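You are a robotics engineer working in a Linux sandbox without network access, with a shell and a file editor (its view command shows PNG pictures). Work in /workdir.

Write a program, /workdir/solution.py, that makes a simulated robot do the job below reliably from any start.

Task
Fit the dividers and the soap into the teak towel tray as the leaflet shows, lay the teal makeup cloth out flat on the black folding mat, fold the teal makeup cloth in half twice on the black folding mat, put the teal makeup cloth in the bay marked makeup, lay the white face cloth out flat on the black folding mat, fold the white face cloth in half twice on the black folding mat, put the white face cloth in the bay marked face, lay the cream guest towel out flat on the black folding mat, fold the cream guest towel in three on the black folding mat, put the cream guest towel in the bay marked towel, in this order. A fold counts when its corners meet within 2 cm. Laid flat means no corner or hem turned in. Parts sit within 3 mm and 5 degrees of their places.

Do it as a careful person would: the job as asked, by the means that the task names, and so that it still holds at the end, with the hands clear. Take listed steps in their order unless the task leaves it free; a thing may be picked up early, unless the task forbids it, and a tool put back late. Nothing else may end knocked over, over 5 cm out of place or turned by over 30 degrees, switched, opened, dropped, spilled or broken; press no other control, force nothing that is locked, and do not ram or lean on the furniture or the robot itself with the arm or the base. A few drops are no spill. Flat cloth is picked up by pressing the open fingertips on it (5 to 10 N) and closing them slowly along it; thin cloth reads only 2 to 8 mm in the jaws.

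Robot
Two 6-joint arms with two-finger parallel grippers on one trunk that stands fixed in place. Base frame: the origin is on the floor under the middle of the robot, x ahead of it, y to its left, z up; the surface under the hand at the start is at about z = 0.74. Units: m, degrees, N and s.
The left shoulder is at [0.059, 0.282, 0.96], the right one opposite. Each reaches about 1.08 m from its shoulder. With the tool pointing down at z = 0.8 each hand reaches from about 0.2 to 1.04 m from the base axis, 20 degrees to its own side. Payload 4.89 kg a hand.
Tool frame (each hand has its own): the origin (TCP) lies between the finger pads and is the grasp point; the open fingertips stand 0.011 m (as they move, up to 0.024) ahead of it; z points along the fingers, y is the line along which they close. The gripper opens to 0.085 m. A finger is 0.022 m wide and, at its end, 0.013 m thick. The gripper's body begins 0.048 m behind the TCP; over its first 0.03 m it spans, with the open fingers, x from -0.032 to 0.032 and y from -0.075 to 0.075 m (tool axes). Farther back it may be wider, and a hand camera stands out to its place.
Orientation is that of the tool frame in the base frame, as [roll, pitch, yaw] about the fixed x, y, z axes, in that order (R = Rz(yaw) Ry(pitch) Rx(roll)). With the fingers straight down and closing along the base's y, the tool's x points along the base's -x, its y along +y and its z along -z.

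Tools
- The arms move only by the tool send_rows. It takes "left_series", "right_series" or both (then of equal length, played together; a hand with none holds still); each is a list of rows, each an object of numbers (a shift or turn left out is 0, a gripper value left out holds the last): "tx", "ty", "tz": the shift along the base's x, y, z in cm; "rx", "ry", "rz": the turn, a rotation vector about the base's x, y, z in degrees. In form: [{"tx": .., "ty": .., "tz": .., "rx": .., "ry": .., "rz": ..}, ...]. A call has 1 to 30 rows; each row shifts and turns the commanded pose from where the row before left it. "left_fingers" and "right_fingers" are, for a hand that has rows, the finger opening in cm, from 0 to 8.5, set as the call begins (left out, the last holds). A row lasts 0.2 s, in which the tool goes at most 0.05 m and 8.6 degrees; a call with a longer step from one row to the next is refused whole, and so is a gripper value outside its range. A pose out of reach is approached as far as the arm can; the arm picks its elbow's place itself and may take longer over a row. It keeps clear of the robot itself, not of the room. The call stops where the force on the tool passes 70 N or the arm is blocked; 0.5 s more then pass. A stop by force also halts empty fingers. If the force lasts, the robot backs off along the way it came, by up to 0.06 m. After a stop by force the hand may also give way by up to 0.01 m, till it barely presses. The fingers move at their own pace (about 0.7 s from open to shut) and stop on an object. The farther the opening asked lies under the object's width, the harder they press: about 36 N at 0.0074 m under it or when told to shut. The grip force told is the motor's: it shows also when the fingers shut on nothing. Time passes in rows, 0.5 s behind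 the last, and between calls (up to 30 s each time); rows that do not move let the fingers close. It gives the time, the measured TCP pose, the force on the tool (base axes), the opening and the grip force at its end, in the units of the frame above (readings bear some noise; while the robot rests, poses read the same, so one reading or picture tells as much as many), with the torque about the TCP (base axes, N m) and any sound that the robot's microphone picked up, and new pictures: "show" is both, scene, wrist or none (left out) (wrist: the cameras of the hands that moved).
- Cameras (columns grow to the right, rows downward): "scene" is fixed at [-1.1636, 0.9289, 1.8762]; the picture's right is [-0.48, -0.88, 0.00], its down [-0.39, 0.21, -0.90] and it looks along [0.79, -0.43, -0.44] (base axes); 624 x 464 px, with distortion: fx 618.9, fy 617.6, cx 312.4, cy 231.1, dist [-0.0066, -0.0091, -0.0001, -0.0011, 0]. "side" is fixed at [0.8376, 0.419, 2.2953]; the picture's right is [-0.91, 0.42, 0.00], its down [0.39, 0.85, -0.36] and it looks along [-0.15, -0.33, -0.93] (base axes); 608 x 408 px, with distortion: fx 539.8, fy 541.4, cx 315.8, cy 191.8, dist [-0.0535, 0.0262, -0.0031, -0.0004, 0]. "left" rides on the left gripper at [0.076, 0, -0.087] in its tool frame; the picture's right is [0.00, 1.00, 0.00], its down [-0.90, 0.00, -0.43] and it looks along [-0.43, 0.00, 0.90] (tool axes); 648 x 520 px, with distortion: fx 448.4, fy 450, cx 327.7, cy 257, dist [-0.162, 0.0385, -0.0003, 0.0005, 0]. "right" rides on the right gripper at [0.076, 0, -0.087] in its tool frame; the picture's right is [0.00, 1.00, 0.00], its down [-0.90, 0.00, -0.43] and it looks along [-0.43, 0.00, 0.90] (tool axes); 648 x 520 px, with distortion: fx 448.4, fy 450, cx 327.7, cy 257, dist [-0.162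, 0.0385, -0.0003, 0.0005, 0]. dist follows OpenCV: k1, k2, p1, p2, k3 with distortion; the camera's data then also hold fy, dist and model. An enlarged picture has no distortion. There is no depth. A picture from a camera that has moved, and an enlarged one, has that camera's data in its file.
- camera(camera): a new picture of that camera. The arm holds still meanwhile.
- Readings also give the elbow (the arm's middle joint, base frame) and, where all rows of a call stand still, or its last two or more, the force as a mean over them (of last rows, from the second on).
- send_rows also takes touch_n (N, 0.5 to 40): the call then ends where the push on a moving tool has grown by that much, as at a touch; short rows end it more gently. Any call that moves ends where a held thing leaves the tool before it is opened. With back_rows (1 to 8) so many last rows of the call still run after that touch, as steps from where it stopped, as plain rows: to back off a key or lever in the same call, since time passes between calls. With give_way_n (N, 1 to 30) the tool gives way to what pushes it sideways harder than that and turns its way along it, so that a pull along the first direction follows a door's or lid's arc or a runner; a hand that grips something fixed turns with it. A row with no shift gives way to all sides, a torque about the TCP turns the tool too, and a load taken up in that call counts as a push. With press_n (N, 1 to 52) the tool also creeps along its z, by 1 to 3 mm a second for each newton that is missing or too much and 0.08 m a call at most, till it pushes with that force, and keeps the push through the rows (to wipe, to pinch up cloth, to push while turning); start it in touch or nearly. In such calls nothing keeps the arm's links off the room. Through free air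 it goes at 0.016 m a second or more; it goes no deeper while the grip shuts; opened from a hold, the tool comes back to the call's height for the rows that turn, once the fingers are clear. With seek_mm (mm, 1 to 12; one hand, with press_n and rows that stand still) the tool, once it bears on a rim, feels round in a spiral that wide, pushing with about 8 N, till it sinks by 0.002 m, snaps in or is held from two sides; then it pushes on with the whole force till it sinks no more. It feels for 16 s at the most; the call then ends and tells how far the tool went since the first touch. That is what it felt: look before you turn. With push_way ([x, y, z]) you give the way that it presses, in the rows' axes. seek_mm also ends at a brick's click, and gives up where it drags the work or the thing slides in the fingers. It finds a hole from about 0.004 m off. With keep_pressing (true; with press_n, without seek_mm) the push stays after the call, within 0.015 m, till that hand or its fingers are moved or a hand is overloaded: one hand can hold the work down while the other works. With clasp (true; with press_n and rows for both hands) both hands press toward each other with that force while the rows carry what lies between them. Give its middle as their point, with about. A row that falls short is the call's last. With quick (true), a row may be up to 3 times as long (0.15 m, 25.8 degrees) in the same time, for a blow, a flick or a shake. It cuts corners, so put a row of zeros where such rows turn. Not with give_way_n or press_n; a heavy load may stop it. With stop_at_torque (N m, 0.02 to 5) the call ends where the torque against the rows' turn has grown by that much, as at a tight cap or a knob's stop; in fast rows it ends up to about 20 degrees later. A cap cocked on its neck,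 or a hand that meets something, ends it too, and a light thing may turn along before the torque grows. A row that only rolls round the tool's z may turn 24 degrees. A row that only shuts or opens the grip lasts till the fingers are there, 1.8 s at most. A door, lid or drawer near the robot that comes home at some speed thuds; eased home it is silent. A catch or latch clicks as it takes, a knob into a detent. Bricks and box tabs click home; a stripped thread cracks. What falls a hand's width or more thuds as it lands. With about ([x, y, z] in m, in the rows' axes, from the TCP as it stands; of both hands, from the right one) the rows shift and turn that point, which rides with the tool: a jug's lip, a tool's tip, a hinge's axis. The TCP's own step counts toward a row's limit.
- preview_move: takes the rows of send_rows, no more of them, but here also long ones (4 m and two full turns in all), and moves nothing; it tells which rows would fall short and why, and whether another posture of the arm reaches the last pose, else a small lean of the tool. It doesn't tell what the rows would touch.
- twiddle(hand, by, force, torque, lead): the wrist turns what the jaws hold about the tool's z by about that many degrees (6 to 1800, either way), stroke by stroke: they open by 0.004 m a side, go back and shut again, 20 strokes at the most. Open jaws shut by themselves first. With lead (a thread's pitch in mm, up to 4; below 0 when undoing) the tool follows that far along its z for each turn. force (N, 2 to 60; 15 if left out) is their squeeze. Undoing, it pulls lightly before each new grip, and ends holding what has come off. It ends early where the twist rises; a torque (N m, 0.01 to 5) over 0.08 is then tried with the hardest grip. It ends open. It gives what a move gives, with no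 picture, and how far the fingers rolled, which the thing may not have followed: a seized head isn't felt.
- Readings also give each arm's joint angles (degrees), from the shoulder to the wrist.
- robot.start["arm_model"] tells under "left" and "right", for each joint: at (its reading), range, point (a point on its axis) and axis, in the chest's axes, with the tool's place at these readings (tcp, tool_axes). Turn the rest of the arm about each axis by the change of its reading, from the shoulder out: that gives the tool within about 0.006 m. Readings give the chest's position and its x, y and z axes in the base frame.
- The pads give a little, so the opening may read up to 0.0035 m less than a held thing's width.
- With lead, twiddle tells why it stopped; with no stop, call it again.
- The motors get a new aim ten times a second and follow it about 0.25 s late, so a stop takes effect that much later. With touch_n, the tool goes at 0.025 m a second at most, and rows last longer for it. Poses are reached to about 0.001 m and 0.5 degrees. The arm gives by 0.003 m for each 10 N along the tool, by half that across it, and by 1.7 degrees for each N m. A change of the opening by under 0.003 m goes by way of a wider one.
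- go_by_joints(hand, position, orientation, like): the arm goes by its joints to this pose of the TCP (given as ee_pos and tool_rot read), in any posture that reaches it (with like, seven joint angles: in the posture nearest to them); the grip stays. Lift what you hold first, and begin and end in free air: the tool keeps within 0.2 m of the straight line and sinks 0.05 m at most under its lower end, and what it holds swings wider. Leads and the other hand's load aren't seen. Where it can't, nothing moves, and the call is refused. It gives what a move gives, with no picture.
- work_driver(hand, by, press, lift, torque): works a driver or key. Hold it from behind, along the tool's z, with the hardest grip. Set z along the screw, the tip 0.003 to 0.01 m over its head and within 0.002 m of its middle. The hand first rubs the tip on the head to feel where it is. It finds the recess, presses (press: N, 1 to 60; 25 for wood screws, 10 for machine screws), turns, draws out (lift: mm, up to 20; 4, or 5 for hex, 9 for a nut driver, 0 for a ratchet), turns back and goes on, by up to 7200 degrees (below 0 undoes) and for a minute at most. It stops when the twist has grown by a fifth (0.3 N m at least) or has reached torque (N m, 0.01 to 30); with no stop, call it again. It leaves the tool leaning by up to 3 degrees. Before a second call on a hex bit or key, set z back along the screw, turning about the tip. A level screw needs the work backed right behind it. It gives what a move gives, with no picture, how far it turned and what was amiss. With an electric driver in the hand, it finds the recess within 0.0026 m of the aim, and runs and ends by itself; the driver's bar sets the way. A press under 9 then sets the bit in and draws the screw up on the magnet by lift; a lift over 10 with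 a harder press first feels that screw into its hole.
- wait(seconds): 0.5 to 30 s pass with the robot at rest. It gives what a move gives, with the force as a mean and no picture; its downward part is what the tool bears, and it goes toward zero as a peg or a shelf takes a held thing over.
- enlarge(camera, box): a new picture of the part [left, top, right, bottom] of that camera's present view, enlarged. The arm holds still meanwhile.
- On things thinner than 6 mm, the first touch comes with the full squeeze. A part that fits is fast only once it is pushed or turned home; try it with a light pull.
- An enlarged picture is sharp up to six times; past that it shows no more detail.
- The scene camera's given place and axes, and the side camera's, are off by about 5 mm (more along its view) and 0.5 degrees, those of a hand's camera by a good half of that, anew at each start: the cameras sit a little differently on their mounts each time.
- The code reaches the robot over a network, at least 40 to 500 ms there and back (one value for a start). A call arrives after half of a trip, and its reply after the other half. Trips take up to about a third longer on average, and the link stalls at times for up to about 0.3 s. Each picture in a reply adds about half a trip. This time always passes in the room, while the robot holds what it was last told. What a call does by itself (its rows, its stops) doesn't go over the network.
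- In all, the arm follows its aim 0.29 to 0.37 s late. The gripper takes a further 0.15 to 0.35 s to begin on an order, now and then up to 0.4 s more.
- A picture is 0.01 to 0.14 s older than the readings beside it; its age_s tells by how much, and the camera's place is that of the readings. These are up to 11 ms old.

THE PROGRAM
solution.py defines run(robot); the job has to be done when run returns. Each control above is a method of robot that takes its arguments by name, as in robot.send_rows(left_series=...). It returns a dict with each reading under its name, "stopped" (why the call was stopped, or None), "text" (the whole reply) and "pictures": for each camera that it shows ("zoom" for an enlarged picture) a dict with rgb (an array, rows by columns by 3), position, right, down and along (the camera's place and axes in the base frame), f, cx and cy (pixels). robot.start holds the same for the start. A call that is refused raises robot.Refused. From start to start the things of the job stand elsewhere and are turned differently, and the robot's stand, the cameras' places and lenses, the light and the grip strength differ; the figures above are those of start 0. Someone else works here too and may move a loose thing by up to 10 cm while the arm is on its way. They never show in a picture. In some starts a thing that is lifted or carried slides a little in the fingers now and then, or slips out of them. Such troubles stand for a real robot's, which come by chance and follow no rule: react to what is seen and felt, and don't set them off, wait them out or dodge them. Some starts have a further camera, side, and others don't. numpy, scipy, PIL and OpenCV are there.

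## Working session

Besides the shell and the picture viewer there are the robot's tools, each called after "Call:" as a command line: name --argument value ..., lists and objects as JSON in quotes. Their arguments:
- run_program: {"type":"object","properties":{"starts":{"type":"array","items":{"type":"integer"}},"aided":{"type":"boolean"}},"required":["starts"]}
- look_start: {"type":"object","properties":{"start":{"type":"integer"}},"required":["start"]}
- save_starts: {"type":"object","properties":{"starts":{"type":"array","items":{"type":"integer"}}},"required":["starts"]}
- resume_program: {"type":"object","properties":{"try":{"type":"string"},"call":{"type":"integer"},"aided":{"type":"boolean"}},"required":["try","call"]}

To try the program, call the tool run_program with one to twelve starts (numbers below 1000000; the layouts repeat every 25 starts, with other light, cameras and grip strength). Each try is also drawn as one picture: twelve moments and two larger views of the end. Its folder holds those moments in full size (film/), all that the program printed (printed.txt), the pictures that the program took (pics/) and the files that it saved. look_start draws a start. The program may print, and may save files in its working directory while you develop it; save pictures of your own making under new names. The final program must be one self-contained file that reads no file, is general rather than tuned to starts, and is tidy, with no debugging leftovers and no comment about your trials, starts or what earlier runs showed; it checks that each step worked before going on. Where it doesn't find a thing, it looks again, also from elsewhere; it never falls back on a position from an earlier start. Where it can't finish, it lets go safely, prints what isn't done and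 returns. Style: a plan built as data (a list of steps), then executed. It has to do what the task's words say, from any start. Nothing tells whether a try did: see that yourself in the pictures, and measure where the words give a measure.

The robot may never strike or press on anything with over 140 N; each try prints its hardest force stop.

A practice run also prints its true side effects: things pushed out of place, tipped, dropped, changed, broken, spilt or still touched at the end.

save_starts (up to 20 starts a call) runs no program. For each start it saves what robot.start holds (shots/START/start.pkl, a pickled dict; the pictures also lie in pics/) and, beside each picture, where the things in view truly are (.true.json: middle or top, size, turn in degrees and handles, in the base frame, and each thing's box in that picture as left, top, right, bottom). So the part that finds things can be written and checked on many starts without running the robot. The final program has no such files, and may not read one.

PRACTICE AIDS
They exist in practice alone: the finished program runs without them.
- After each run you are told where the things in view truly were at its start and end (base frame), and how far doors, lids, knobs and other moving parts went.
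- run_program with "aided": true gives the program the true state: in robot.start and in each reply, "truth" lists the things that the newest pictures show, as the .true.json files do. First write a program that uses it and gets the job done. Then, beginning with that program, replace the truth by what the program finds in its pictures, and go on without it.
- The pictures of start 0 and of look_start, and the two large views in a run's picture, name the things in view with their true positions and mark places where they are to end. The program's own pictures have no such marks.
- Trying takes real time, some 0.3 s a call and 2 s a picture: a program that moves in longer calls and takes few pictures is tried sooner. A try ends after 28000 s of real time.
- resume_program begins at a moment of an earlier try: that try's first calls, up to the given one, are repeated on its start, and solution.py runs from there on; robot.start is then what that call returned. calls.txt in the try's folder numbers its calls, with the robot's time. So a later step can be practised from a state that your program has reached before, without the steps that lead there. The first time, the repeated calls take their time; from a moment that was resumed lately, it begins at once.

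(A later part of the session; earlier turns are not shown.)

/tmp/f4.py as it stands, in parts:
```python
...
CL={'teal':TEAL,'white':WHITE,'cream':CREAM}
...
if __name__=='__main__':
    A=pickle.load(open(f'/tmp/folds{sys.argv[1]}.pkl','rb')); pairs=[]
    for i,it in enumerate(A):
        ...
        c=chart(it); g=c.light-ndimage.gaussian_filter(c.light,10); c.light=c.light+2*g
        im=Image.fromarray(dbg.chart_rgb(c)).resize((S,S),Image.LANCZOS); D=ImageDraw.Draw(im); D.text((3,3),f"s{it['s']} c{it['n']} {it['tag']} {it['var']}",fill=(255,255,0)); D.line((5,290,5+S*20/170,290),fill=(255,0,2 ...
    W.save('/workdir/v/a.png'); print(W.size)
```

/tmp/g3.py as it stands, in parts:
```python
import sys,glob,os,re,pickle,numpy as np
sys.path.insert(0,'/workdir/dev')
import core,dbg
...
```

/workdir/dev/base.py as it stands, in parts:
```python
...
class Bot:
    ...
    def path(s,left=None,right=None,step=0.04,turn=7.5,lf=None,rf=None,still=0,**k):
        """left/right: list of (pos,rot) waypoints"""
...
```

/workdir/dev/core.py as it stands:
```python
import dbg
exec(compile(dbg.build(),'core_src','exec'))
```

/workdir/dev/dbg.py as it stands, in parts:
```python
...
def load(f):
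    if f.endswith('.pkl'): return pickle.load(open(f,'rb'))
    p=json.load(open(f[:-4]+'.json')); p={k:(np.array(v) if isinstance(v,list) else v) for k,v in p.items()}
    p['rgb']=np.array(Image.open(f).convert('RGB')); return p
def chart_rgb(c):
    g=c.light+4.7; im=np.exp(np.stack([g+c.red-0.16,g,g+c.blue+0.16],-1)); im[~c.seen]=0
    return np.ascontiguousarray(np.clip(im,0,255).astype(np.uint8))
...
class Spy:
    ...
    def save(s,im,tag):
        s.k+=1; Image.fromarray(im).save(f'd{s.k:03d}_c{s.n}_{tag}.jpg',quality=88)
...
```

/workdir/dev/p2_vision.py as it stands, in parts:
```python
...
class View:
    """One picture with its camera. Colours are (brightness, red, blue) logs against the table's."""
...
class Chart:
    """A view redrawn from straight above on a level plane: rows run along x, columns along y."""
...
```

Call:
run_program --starts '[30,33,35,37,38,41,42,43,45,46,47,48]'

```text
start 30: the program ran to its end; ended at 1880 s after 857 calls; force stops 0; side effects: none; picture: runs/024_start30/film.png
truly, at the start (base frame, m): long divider middle [0.942, -0.426, 0.767], turned -87.0 degrees; short divider middle [0.908, -0.405, 0.767], turned -87.0 degrees; green bath soap middle [0.941, -0.179, 0.755], turned -55.0 degrees; teal makeup cloth middle [0.57, 0.258, 0.759]; black folding mat top [0.645, -0.07, 0.743], turned -90.0 degrees; bay marked makeup top [0.779, -0.374, 0.746], turned -90.0 degrees; white face cloth middle [0.771, 0.346, 0.758]; bay marked face top [0.597, -0.374, 0.746], turned -90.0 degrees; cream guest towel middle [0.962, 0.061, 0.762]; bay marked towel top [0.719, -0.532, 0.746], turned -90.0 degrees; teak towel tray middle [0.688, -0.45, 0.766], turned -90.0 degrees; slotted beech block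 middle [0.922, -0.347, 0.75], turned -87.0 degrees
truly, at the end (base frame, m): long divider middle [0.684, -0.452, 0.769], turned -180.0 degrees; short divider middle [0.684, -0.374, 0.769], turned -90.0 degrees; green bath soap middle [0.534, -0.546, 0.761], turned -90.0 degrees; teal makeup cloth middle [0.782, -0.375, 0.753]; black folding mat top [0.645, -0.07, 0.743], turned -90.0 degrees; bay marked makeup top [0.776, -0.374, 0.746], turned -90.0 degrees; white face cloth middle [0.601, -0.371, 0.752]; bay marked face top [0.594, -0.374, 0.746], turned -90.0 degrees; cream guest towel middle [0.582, -0.039, 0.748]; bay marked towel top [0.716, -0.532, 0.746], turned -90.0 degrees; teak towel tray middle [0.685, -0.45, 0.766], turned -90.0 degrees
713 s, failed: fold the white face cloth in half again: folded, its sides are 124, 117, 12
1112 s, failed: fold the white face cloth in half again: its ends are 33, 7 mm apart and i
1336 s, failed: fold the white face cloth in half again: its ends are 19, 24 mm apart and 
Stopping: the job has taken too long

start 33: the program ran to its end; ended at 1813 s after 826 calls; force stops 0; side effects: none; picture: runs/024_start33/film.png
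truly, at the start (base frame, m): long divider middle [0.9, -0.46, 0.767], turned -95.0 degrees; short divider middle [0.869, -0.435, 0.767], turned -95.0 degrees; green bath soap middle [0.809, -0.155, 0.755], turned -113.0 degrees; teal makeup cloth middle [0.607, 0.222, 0.759]; black folding mat top [0.595, -0.07, 0.743], turned -90.0 degrees; bay marked makeup top [0.729, -0.374, 0.746], turned -90.0 degrees; white face cloth middle [0.788, 0.325, 0.758]; bay marked face top [0.547, -0.374, 0.746], turned -90.0 degrees; cream guest towel middle [0.853, 0.076, 0.761]; bay marked towel top [0.669, -0.532, 0.746], turned -90.0 degrees; teak towel tray middle [0.638, -0.45, 0.766], turned -90.0 degrees; slotted beech block middle [0.892, -0.379, 0.75], turned -95.0 degrees; slotted beech block middle [0.882, -0.494, 0.75], turned -95.0 degrees; leaflet middle [1.053, -0.426, 0.873], turned -93.0 degrees
truly, at the end (base frame, m): long divider middle [0.637, -0.452, 0.769], turned 180.0 degrees; short divider middle [0.637, -0.373, 0.769], turned -90.0 degrees; green bath soap middle [0.487, -0.545, 0.761], turned -90.0 degrees; teal makeup cloth middle [0.528, -0.033, 0.748]; black folding mat top [0.595, -0.07, 0.743], turned -90.0 degrees; bay marked makeup top [0.728, -0.373, 0.746], turned -90.0 degrees; white face cloth middle [0.788, 0.325, 0.758]; bay marked face top [0.546, -0.373, 0.746], turned -90.0 degrees; cream guest towel middle [0.853, 0.076, 0.761]; bay marked towel top [0.668, -0.531, 0.746], turned -90.0 degrees
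376 s, failed: fold the teal makeup cloth in half again: its ends are 34, 49 mm apart and 
585 s, failed: fold the teal makeup cloth in half again: its ends are -42, -160 mm apart a
800 s, failed: fold the teal makeup cloth in half again: folded, its sides are 127, 123, 1
1168 s, failed: put the teal makeup cloth in its bay: folded, its sides are 125, 124, 129,
1432 s, failed: fold the teal makeup cloth in half again: folded, its sides are 128, 124, 
1579 s, failed: fold the teal makeup cloth in half again: its ends are -12, -67 mm apart a
1806 s, failed: fold the teal makeup cloth in half again: folded, its sides are 124, 125,

start 35: the program ran to its end; ended at 1350 s after 559 calls; force stops 0; side effects: none; picture: runs/024_start35/film.png
truly, at the start (base frame, m): long divider middle [0.966, -0.299, 0.767], turned -92.0 degrees; short divider middle [0.933, -0.275, 0.767], turned -92.0 degrees; green bath soap middle [0.89, -0.102, 0.755], turned -3.0 degrees; teal makeup cloth middle [0.594, 0.327, 0.765]; black folding mat top [0.645, -0.02, 0.743], turned -90.0 degrees; bay marked makeup top [0.779, -0.324, 0.746], turned -90.0 degrees; white face cloth middle [0.815, 0.369, 0.755]; bay marked face top [0.597, -0.324, 0.746], turned -90.0 degrees; cream guest towel middle [0.945, 0.051, 0.763]; bay marked towel top [0.719, -0.482, 0.746], turned -90.0 degrees; teak towel tray middle [0.688, -0.4, 0.766], turned -90.0 degrees; slotted beech block middle [0.95, -0.333, 0.75], turned -92.0 degrees; slotted beech block middle [0.953, -0.218, 0.75], turned -92.0 degrees
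truly, at the end (base frame, m): long divider middle [0.685, -0.403, 0.769], turned 180.0 degrees; short divider middle [0.685, -0.324, 0.769], turned -90.0 degrees; green bath soap middle [0.535, -0.495, 0.761], turned -90.0 degrees; teal makeup cloth middle [0.77, -0.327, 0.756]; black folding mat top [0.645, -0.02, 0.743], turned -90.0 degrees; bay marked makeup top [0.777, -0.323, 0.746], turned -90.0 degrees; white face cloth middle [0.593, -0.326, 0.753]; bay marked face top [0.595, -0.323, 0.746], turned -90.0 degrees; cream guest towel middle [0.713, -0.491, 0.756]; bay marked towel top [0.717, -0.481, 0.746], turned -90.0 degrees; teak towel tray middle [0.686, -0.399, 0.766], turned -90.0 degrees
368 s, failed: fold the teal makeup cloth in half again: folded, its sides are 123, 128, 1
1350 s, done: take the hands clear

start 37: the program ran to its end; ended at 1856 s after 855 calls; force stops 0; side effects: none; picture: runs/024_start37/film.png
truly, at the start (base frame, m): long divider middle [1.001, -0.313, 0.763], turned -91.0 degrees; short divider middle [0.921, -0.339, 0.767], turned -95.0 degrees; green bath soap middle [0.882, -0.078, 0.755], turned 15.0 degrees; teal makeup cloth middle [0.625, 0.329, 0.757]; black folding mat top [0.645, -0.02, 0.743], turned -90.0 degrees; bay marked makeup top [0.779, -0.324, 0.746], turned -90.0 degrees; white face cloth middle [0.837, 0.393, 0.758]; bay marked face top [0.597, -0.324, 0.746], turned -90.0 degrees; cream guest towel middle [0.925, 0.11, 0.758]; bay marked towel top [0.719, -0.482, 0.746], turned -90.0 degrees
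truly, at the end (base frame, m): long divider middle [0.688, -0.404, 0.769], turned -180.0 degrees; short divider middle [0.687, -0.325, 0.769], turned -90.0 degrees; green bath soap middle [0.539, -0.497, 0.761], turned -89.0 degrees; teal makeup cloth middle [0.789, -0.325, 0.752]; black folding mat top [0.645, -0.02, 0.743], turned -90.0 degrees; bay marked makeup top [0.779, -0.324, 0.746], turned -90.0 degrees; white face cloth middle [0.653, -0.004, 0.745]; bay marked face top [0.597, -0.325, 0.746], turned -90.0 degrees; cream guest towel middle [0.925, 0.11, 0.758]; bay marked towel top [0.719, -0.482, 0.746], turned -90.0 degrees; teak towel tray middle [0.688, -0.401, 0.766], turned -90.0 degrees
459 s, failed: fold the teal makeup cloth in half again: folded, its sides are 130, 135, 1
846 s, failed: fold the teal makeup cloth in half again: its ends are 13, 36 mm apart and 
1122 s, failed: fold the teal makeup cloth in half again: folded, its sides are 120, 131, 
Stopping: the job has taken too long

start 38: the program ran to its end; ended at 1865 s after 850 calls; force stops 0; side effects: none; picture: runs/024_start38/film.png
truly, at the start (base frame, m): long divider middle [0.964, -0.395, 0.767], turned -88.0 degrees; short divider middle [0.931, -0.373, 0.767], turned -88.0 degrees; green bath soap middle [0.923, -0.07, 0.755], turned -51.0 degrees; teal makeup cloth middle [0.547, 0.285, 0.758]; black folding mat top [0.645, -0.02, 0.743], turned -90.0 degrees; bay marked makeup top [0.779, -0.324, 0.746], turned -90.0 degrees; white face cloth middle [0.8, 0.38, 0.759]; bay marked face top [0.597, -0.324, 0.746], turned -90.0 degrees; cream guest towel middle [0.875, 0.06, 0.761]; bay marked towel top [0.719, -0.482, 0.746], turned -90.0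 degrees
truly, at the end (base frame, m): long divider middle [0.687, -0.403, 0.769], turned -180.0 degrees; short divider middle [0.687, -0.323, 0.769], turned -90.0 degrees; green bath soap middle [0.537, -0.496, 0.761], turned -90.0 degrees; teal makeup cloth middle [0.567, 0.01, 0.75]; black folding mat top [0.645, -0.02, 0.743], turned -90.0 degrees; bay marked makeup top [0.778, -0.324, 0.746], turned -90.0 degrees; white face cloth middle [0.8, 0.38, 0.759]; bay marked face top [0.596, -0.324, 0.746], turned -90.0 degrees; cream guest towel middle [0.874, 0.058, 0.759]; bay marked towel top [0.718, -0.482, 0.746], turned -90.0 degrees; teak towel tray middle [0.687, -0.4, 0.766], turned -90.0 degrees
364 s, failed: fold the teal makeup cloth in half again: its ends are 52, 56 mm apart and 
551 s, failed: fold the teal makeup cloth in half again: its ends are -2, -130 mm apart an
1018 s, failed: fold the teal makeup cloth in half again: its ends are 48, 57 mm apart and
1229 s, failed: fold the teal makeup cloth in half: folded once, its sides are 247, 113, 2
1453 s, failed: fold the teal makeup cloth in half again: its ends are 35, 48 mm apart and
1858 s, failed: fold the teal makeup cloth in half again: its ends are 12, 35 mm apart and
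Stopping: the job has taken too long

start 41: the program ran to its end; ended at 1876 s after 806 calls; force stops 0; side effects: none; picture: runs/024_start41/film.png
truly, at the start (base frame, m): long divider middle [0.947, -0.424, 0.767], turned -97.0 degrees; short divider middle [0.917, -0.398, 0.767], turned -97.0 degrees; green bath soap middle [0.869, -0.163, 0.755], turned -25.0 degrees; teal makeup cloth middle [0.555, 0.234, 0.755]; black folding mat top [0.645, -0.12, 0.743], turned -90.0 degrees; bay marked makeup top [0.779, -0.424, 0.746], turned -90.0 degrees; white face cloth middle [0.812, 0.314, 0.758]; bay marked face top [0.597, -0.424, 0.746], turned -90.0 degrees; cream guest towel middle [0.919, 0.001, 0.759]; bay marked towel top [0.719, -0.582, 0.746], turned -90.0 degrees; teak towel tray middle [0.688, -0.5, 0.766], turned -90.0 degrees
truly, at the end (base frame, m): long divider middle [0.686, -0.503, 0.769], turned 180.0 degrees; short divider middle [0.686, -0.423, 0.769], turned -90.0 degrees; green bath soap middle [0.537, -0.596, 0.761], turned -90.0 degrees; teal makeup cloth middle [0.783, -0.426, 0.755]; black folding mat top [0.645, -0.12, 0.743], turned -90.0 degrees; bay marked makeup top [0.777, -0.424, 0.746], turned -90.0 degrees; white face cloth middle [0.622, -0.052, 0.748]; bay marked face top [0.595, -0.423, 0.746], turned -90.0 degrees; cream guest towel middle [0.918, 0.0, 0.758]; bay marked towel top [0.717, -0.582, 0.746], turned -90.0 degrees; teak towel tray middle [0.686, -0.5, 0.766], turned -90.0 degrees
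501 s, failed: fold the teal makeup cloth in half again: folded, its sides are 123, 127, 1
862 s, failed: fold the teal makeup cloth in half again: folded, its sides are 119, 126, 1
1061 s, failed: fold the teal makeup cloth in half again: folded, its sides are 121, 129, 
1693 s, failed: fold the white face cloth in half again: folded, its sides are 130, 125, 1
Stopping: the job has taken too long

start 42: the program ran to its end; ended at 1872 s after 840 calls; force stops 2, the hardest at 70 N; side effects: none; picture: runs/024_start42/film.png
truly, at the start (base frame, m): long divider middle [0.844, -0.338, 0.767], turned -86.0 degrees; short divider middle [0.81, -0.318, 0.767], turned -86.0 degrees; green bath soap middle [0.823, -0.032, 0.755], turned -80.0 degrees; teal makeup cloth middle [0.517, 0.366, 0.759]; black folding mat top [0.545, 0.03, 0.743], turned -90.0 degrees; bay marked makeup top [0.679, -0.274, 0.746], turned -90.0 degrees; white face cloth middle [0.718, 0.449, 0.758]; bay marked face top [0.497, -0.274, 0.746], turned -90.0 degrees; cream guest towel middle [0.82, 0.156, 0.763]; bay marked towel top [0.619, -0.432, 0.746], turned -90.0 degrees; teak towel tray middle [0.588, -0.35, 0.766], turned -90.0 degrees
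truly, at the end (base frame, m): long divider middle [0.587, -0.353, 0.769], turned -180.0 degrees; short divider middle [0.586, -0.273, 0.769], turned -90.0 degrees; green bath soap middle [0.437, -0.446, 0.761], turned -90.0 degrees; teal makeup cloth middle [0.681, -0.27, 0.754]; black folding mat top [0.545, 0.03, 0.743], turned -90.0 degrees; bay marked makeup top [0.677, -0.274, 0.746], turned -90.0 degrees; white face cloth middle [0.535, 0.021, 0.745]; bay marked face top [0.495, -0.274, 0.746], turned -90.0 degrees; cream guest towel middle [0.82, 0.156, 0.763]; bay marked towel top [0.618, -0.432, 0.746], turned -90.0 degrees; teak towel tray middle [0.587, -0.35, 0.766], turned -90.0 degrees
629 s, failed: fold the white face cloth in half again: its ends are -1, -99 mm apart and 
819 s, failed: fold the white face cloth in half again: folded, its sides are 125, 122, 12
1197 s, failed: put the white face cloth in its bay: stopped in row 7 (right hand): the he
1209 s, failed: put the white face cloth in its bay: folded, its sides are 122, 124, 128, 
1512 s, failed: fold the white face cloth in half: folded once, its sides are 242, 113, 24
1702 s, failed: fold the white face cloth in half: folded once, its sides are 250, 112, 24
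Stopping: the job has taken too long

start 43: the program ran to its end; ended at 1525 s after 676 calls; force stops 2, the hardest at 70 N; side effects: none; picture: runs/024_start43/film.png
truly, at the start (base frame, m): long divider middle [0.899, -0.33, 0.767], turned -90.0 degrees; short divider middle [0.866, -0.308, 0.767], turned -90.0 degrees; green bath soap middle [0.86, -0.012, 0.755], turned 43.0 degrees; teal makeup cloth middle [0.563, 0.379, 0.761]; black folding mat top [0.595, 0.03, 0.743], turned -90.0 degrees; bay marked makeup top [0.729, -0.274, 0.746], turned -90.0 degrees; white face cloth middle [0.792, 0.466, 0.756]; bay marked face top [0.547, -0.274, 0.746], turned -90.0 degrees; cream guest towel middle [0.9, 0.167, 0.763]; bay marked towel top [0.669, -0.432, 0.746], turned -90.0 degrees
truly, at the end (base frame, m): long divider middle [0.634, -0.352, 0.769], turned 180.0 degrees; short divider middle [0.634, -0.273, 0.769], turned -90.0 degrees; green bath soap middle [0.484, -0.445, 0.761], turned 90.0 degrees; teal makeup cloth middle [0.669, 0.013, 0.758]; black folding mat top [0.595, 0.03, 0.743], turned -90.0 degrees; bay marked makeup top [0.726, -0.274, 0.746], turned -90.0 degrees; white face cloth middle [0.792, 0.466, 0.756]; bay marked face top [0.544, -0.273, 0.746], turned -90.0 degrees; cream guest towel middle [0.9, 0.167, 0.763]; bay marked towel top [0.665, -0.431, 0.746], turned -90.0 degrees; teak towel tray middle [0.635, -0.349, 0.766], turned -90.0 degrees; slotted beech block middle [0.886, -0.251, 0.75], turned -90.0 degrees
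488 s, failed: fold the teal makeup cloth in half again: folded, its sides are 159, 124, 1
658 s, failed: fold the teal makeup cloth in half again: its ends are 44, 33 mm apart and 
940 s, failed: fold the teal makeup cloth in half again: folded, its sides are 127, 126, 1
1227 s, failed: put the teal makeup cloth in its bay: folded, its sides are 124, 124, 128,
Stopping: the teal makeup cloth can't be lifted

start 45: the program ran to its end; ended at 1528 s after 649 calls; force stops 0; side effects: none; picture: runs/024_start45/film.png
truly, at the start (base frame, m): long divider middle [0.945, -0.379, 0.767], turned -95.0 degrees; short divider middle [0.914, -0.354, 0.767], turned -95.0 degrees; green bath soap middle [0.932, -0.048, 0.755], turned -87.0 degrees; teal makeup cloth middle [0.57, 0.265, 0.758]; black folding mat top [0.645, -0.02, 0.743], turned -90.0 degrees; bay marked makeup top [0.779, -0.324, 0.746], turned -90.0 degrees; white face cloth middle [0.784, 0.381, 0.757]; bay marked face top [0.597, -0.324, 0.746], turned -90.0 degrees; cream guest towel middle [0.886, 0.135, 0.759]; bay marked towel top [0.719, -0.482, 0.746], turned -90.0 degrees; teak towel tray middle [0.688, -0.4, 0.766], turned -90.0 degrees; slotted beech block middle [0.937, -0.298, 0.75], turned -95.0 degrees; slotted beech block middle [0.927, -0.413, 0.75], turned -95.0 degrees
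truly, at the end (base frame, m): long divider middle [0.687, -0.402, 0.769], turned -180.0 degrees; short divider middle [0.687, -0.322, 0.769], turned -90.0 degrees; green bath soap middle [0.537, -0.495, 0.761], turned -90.0 degrees; teal makeup cloth middle [0.776, -0.321, 0.758]; black folding mat top [0.645, -0.02, 0.743], turned -90.0 degrees; bay marked makeup top [0.778, -0.323, 0.746], turned -90.0 degrees; white face cloth middle [0.596, -0.323, 0.754]; bay marked face top [0.596, -0.323, 0.746], turned -90.0 degrees; cream guest towel middle [0.709, -0.48, 0.751]; bay marked towel top [0.718, -0.481, 0.746], turned -90.0 degrees; teak towel tray middle [0.687, -0.399, 0.766], turned -90.0 degrees
755 s, failed: fold the white face cloth in half again: folded, its sides are 125, 125, 12
1528 s, done: take the hands clear

start 46: the program ran to its end; ended at 1862 s after 835 calls; force stops 0; side effects: none; picture: runs/024_start46/film.png
truly, at the start (base frame, m): long divider middle [0.945, -0.302, 0.767], turned -86.0 degrees; short divider middle [0.911, -0.282, 0.767], turned -86.0 degrees; green bath soap middle [0.834, -0.168, 0.755], turned 102.0 degrees; teal makeup cloth middle [0.555, 0.313, 0.757]; black folding mat top [0.645, -0.02, 0.743], turned -90.0 degrees; bay marked makeup top [0.779, -0.324, 0.746], turned -90.0 degrees; white face cloth middle [0.789, 0.385, 0.754]; bay marked face top [0.597, -0.324, 0.746], turned -90.0 degrees; cream guest towel middle [0.888, 0.129, 0.763]; bay marked towel top [0.719, -0.482, 0.746], turned -90.0 degrees; teak towel tray middle [0.688, -0.4, 0.766], turned -90.0 degrees
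truly, at the end (base frame, m): long divider middle [0.687, -0.402, 0.769], turned 180.0 degrees; short divider middle [0.687, -0.322, 0.769], turned -90.0 degrees; green bath soap middle [0.538, -0.495, 0.761], turned 90.0 degrees; teal makeup cloth middle [0.778, -0.321, 0.756]; black folding mat top [0.645, -0.02, 0.743], turned -90.0 degrees; bay marked makeup top [0.778, -0.323, 0.746], turned -90.0 degrees; white face cloth middle [0.596, -0.322, 0.757]; bay marked face top [0.596, -0.323, 0.746], turned -90.0 degrees; cream guest towel middle [0.644, -0.023, 0.745]; bay marked towel top [0.718, -0.481, 0.746], turned -90.0 degrees
391 s, failed: fold the teal makeup cloth in half again: folded, its sides are 123, 124, 1
611 s, failed: put the teal makeup cloth in its bay: in its bay, its sides are 104, 124, 1
1214 s, failed: put the white face cloth in its bay: stopped in row 8 (right hand): the he
1228 s, failed: put the white face cloth in its bay: folded, its sides are 85, 130, 81, 12
1789 s, failed: fold the cream guest towel in three: folded, its sides are 248, 129, 251, 
Stopping: the job has taken too long

start 47: the program ran to its end; ended at 1855 s after 854 calls; force stops 0; side effects: none; picture: runs/024_start47/film.png
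truly, at the start (base frame, m): long divider middle [0.951, -0.157, 0.767], turned -94.0 degrees; short divider middle [0.919, -0.132, 0.767], turned -94.0 degrees; green bath soap middle [0.863, 0.034, 0.755], turned -33.0 degrees; teal makeup cloth middle [0.595, 0.397, 0.757]; black folding mat top [0.645, 0.08, 0.743], turned -90.0 degrees; bay marked makeup top [0.779, -0.224, 0.746], turned -90.0 degrees; white face cloth middle [0.84, 0.468, 0.755]; bay marked face top [0.597, -0.224, 0.746], turned -90.0 degrees; cream guest towel middle [0.916, 0.166, 0.76]; bay marked towel top [0.719, -0.382, 0.746], turned -90.0 degrees; teak towel tray middle [0.688, -0.3, 0.766], turned -90.0 degrees; slotted beech block middle [0.941, -0.076, 0.75], turned -94.0 degrees
truly, at the end (base frame, m): long divider middle [0.686, -0.303, 0.769], turned 180.0 degrees; short divider middle [0.685, -0.223, 0.769], turned -90.0 degrees; green bath soap middle [0.536, -0.396, 0.761], turned -90.0 degrees; teal makeup cloth middle [0.778, -0.224, 0.755]; black folding mat top [0.645, 0.08, 0.743], turned -90.0 degrees; bay marked makeup top [0.777, -0.223, 0.746], turned -90.0 degrees; white face cloth middle [0.62, 0.056, 0.745]; bay marked face top [0.595, -0.223, 0.746], turned -90.0 degrees; cream guest towel middle [0.916, 0.166, 0.76]; bay marked towel top [0.717, -0.381, 0.746], turned -90.0 degrees; teak towel tray middle [0.686, -0.299, 0.766], turned -90.0 degrees
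892 s, failed: fold the white face cloth in half again: folded, its sides are 118, 129, 12
1455 s, failed: fold the white face cloth in half again: folded, its sides are 128, 125, 1
Stopping: the job has taken too long

start 48: the program ran to its end; ended at 390 s after 179 calls; force stops 6, the hardest at 120 N; side effects: tw teal is still touched; picture: runs/024_start48/film.png
truly, at the start (base frame, m): long divider middle [0.901, -0.464, 0.767], turned -91.0 degrees; short divider middle [0.868, -0.441, 0.767], turned -91.0 degrees; green bath soap middle [0.834, -0.195, 0.755], turned 79.0 degrees; teal makeup cloth middle [0.519, 0.244, 0.761]; black folding mat top [0.595, -0.07, 0.743], turned -90.0 degrees; bay marked makeup top [0.729, -0.374, 0.746], turned -90.0 degrees; white face cloth middle [0.773, 0.341, 0.755]; bay marked face top [0.547, -0.374, 0.746], turned -90.0 degrees; cream guest towel middle [0.887, 0.033, 0.756]; bay marked towel top [0.669, -0.532, 0.746], turned -90.0 degrees; teak towel tray middle [0.638, -0.45, 0.766], turned -90.0 degrees; slotted beech block middle [0.887, -0.384, 0.75], turned -91.0 degrees; slotted beech block middle [0.885, -0.499, 0.75], turned -91.0 degrees
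truly, at the end (base frame, m): long divider middle [0.636, -0.451, 0.769], turned -180.0 degrees; short divider middle [0.636, -0.373, 0.769], turned -90.0 degrees; green bath soap middle [0.486, -0.544, 0.761], turned 90.0 degrees; teal makeup cloth middle [0.568, 0.037, 0.847]; black folding mat top [0.595, -0.07, 0.743], turned -90.0 degrees; bay marked makeup top [0.727, -0.373, 0.746], turned -90.0 degrees; white face cloth middle [0.773, 0.341, 0.755]; bay marked face top [0.545, -0.373, 0.746], turned -90.0 degrees; cream guest towel middle [0.887, 0.033, 0.756]; bay marked towel top [0.667, -0.531, 0.746], turned -90.0 degrees; teak towel tray middle [0.636, -0.449, 0.766], turned -90.0 degrees
344 s, failed: lay the teal makeup cloth out flat: stopped in row 8 (left hand): the force
351 s, failed: lay the teal makeup cloth out flat: stopped in row 4 (left hand): the force
359 s, failed: lay the teal makeup cloth out flat: stopped in row 3 (left hand): the force
366 s, failed: lay the teal makeup cloth out flat: stopped in row 3 (left hand): the force
373 s, failed: lay the teal makeup cloth out flat: stopped in row 3 (left hand): the force
381 s, failed: lay the teal makeup cloth out flat: stopped in row 3 (left hand): the force
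```

```bash
cd /workdir; python /tmp/g3.py 024; cat /tmp/f4.py | head -20; cat > /tmp/h1.py <<'EOF'
import sys,pickle,re,numpy as np
sys.path[:0]=['/workdir/dev','/tmp']
import core,dbg
from core import *
from PIL import Image,ImageDraw
from f4 import CL
A=pickle.load(open(f'/tmp/folds{sys.argv[1]}.pkl','rb'))
rows=[it for it in A if it['kind']=='OVER' and it['tag']==sys.argv[2]]
print(len(rows)); rows=rows[int(sys.argv[3]):int(sys.argv[4])]
S=250; W=Image.new('RGB',(S*8,S*((len(rows)+7)//8)))
for i,it in enumerate(rows):
    v=View(dbg.load(it['pic']),it['mount']); c=Chart(v,it['mat']+it['off'],(0.095,0.095),0.748,0.0005)
    g=c.light-ndimage.gaussian_filter(c.light,10); c.light=c.light+2*g+(0.6 if it['cloth']=='teal' else -0.1)
    im=Image.fromarray(dbg.chart_rgb(c)).resize((S,S),Image.LANCZOS); D=ImageDraw.Draw(im); D.text((3,3),f"s{it['s']} c{it['n']} "+re.sub(r'\.\d*','',it['line'].split(']')[0][7:]),fill=(255,255,0)); D.line((5,S-8,5+S*20/190,S-8),fill=(255,0,255),width=3); W.paste(im,(i%8*S,i//8*S))
W.save('/workdir/v/a.png'); print(W.size)
EOF
python /tmp/h1.py 024 fold2 0 48
```

```text
268
import sys,pickle,numpy as np
sys.path.insert(0,'/workdir/dev')
import core,dbg
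from core import *
from PIL import Image,ImageDraw
CL={'teal':TEAL,'white':WHITE,'cream':CREAM}
def chart(it,half=0.085,cell=0.0005):
    v=View(dbg.load(it['pic']),it['mount']); cl=CL[it['cloth']]
    mid=(Box(it['tray'][:2],it['tray'][2],0,0,0).at(*cl.bay) if it['tag']=='bay' else it['mat'])+it['off']
    return Chart(v,mid,(half,half),0.752 if it['tag']=='bay' else 0.747,cell)
if __name__=='__main__':
    A=pickle.load(open(f'/tmp/folds{sys.argv[1]}.pkl','rb')); pairs=[]
    for i,it in enumerate(A):
        if it['tag']=='bay': pairs.append((next(x for x in A[i::-1] if x['tag']=='fold2'),it))
    S=300; W=Image.new('RGB',(S*6,S*((len(pairs)*2+5)//6)))
    for i,it in enumerate(sum(map(list,pairs),[])):
        c=chart(it); g=c.light-ndimage.gaussian_filter(c.light,10); c.light=c.light+2*g
        im=Image.fromarray(dbg.chart_rgb(c)).resize((S,S),Image.LANCZOS); D=ImageDraw.Draw(im); D.text((3,3),f"s{it['s']} c{it['n']} {it['tag']} {it['var']}",fill=(255,255,0)); D.line((5,290,5+S*20/170,290),fill=(255,0,255),width=3); W.paste(im,(i%6*S,i//6*S))
    W.save('/workdir/v/a.png'); print(W.size)
48
(2000, 1500)
```

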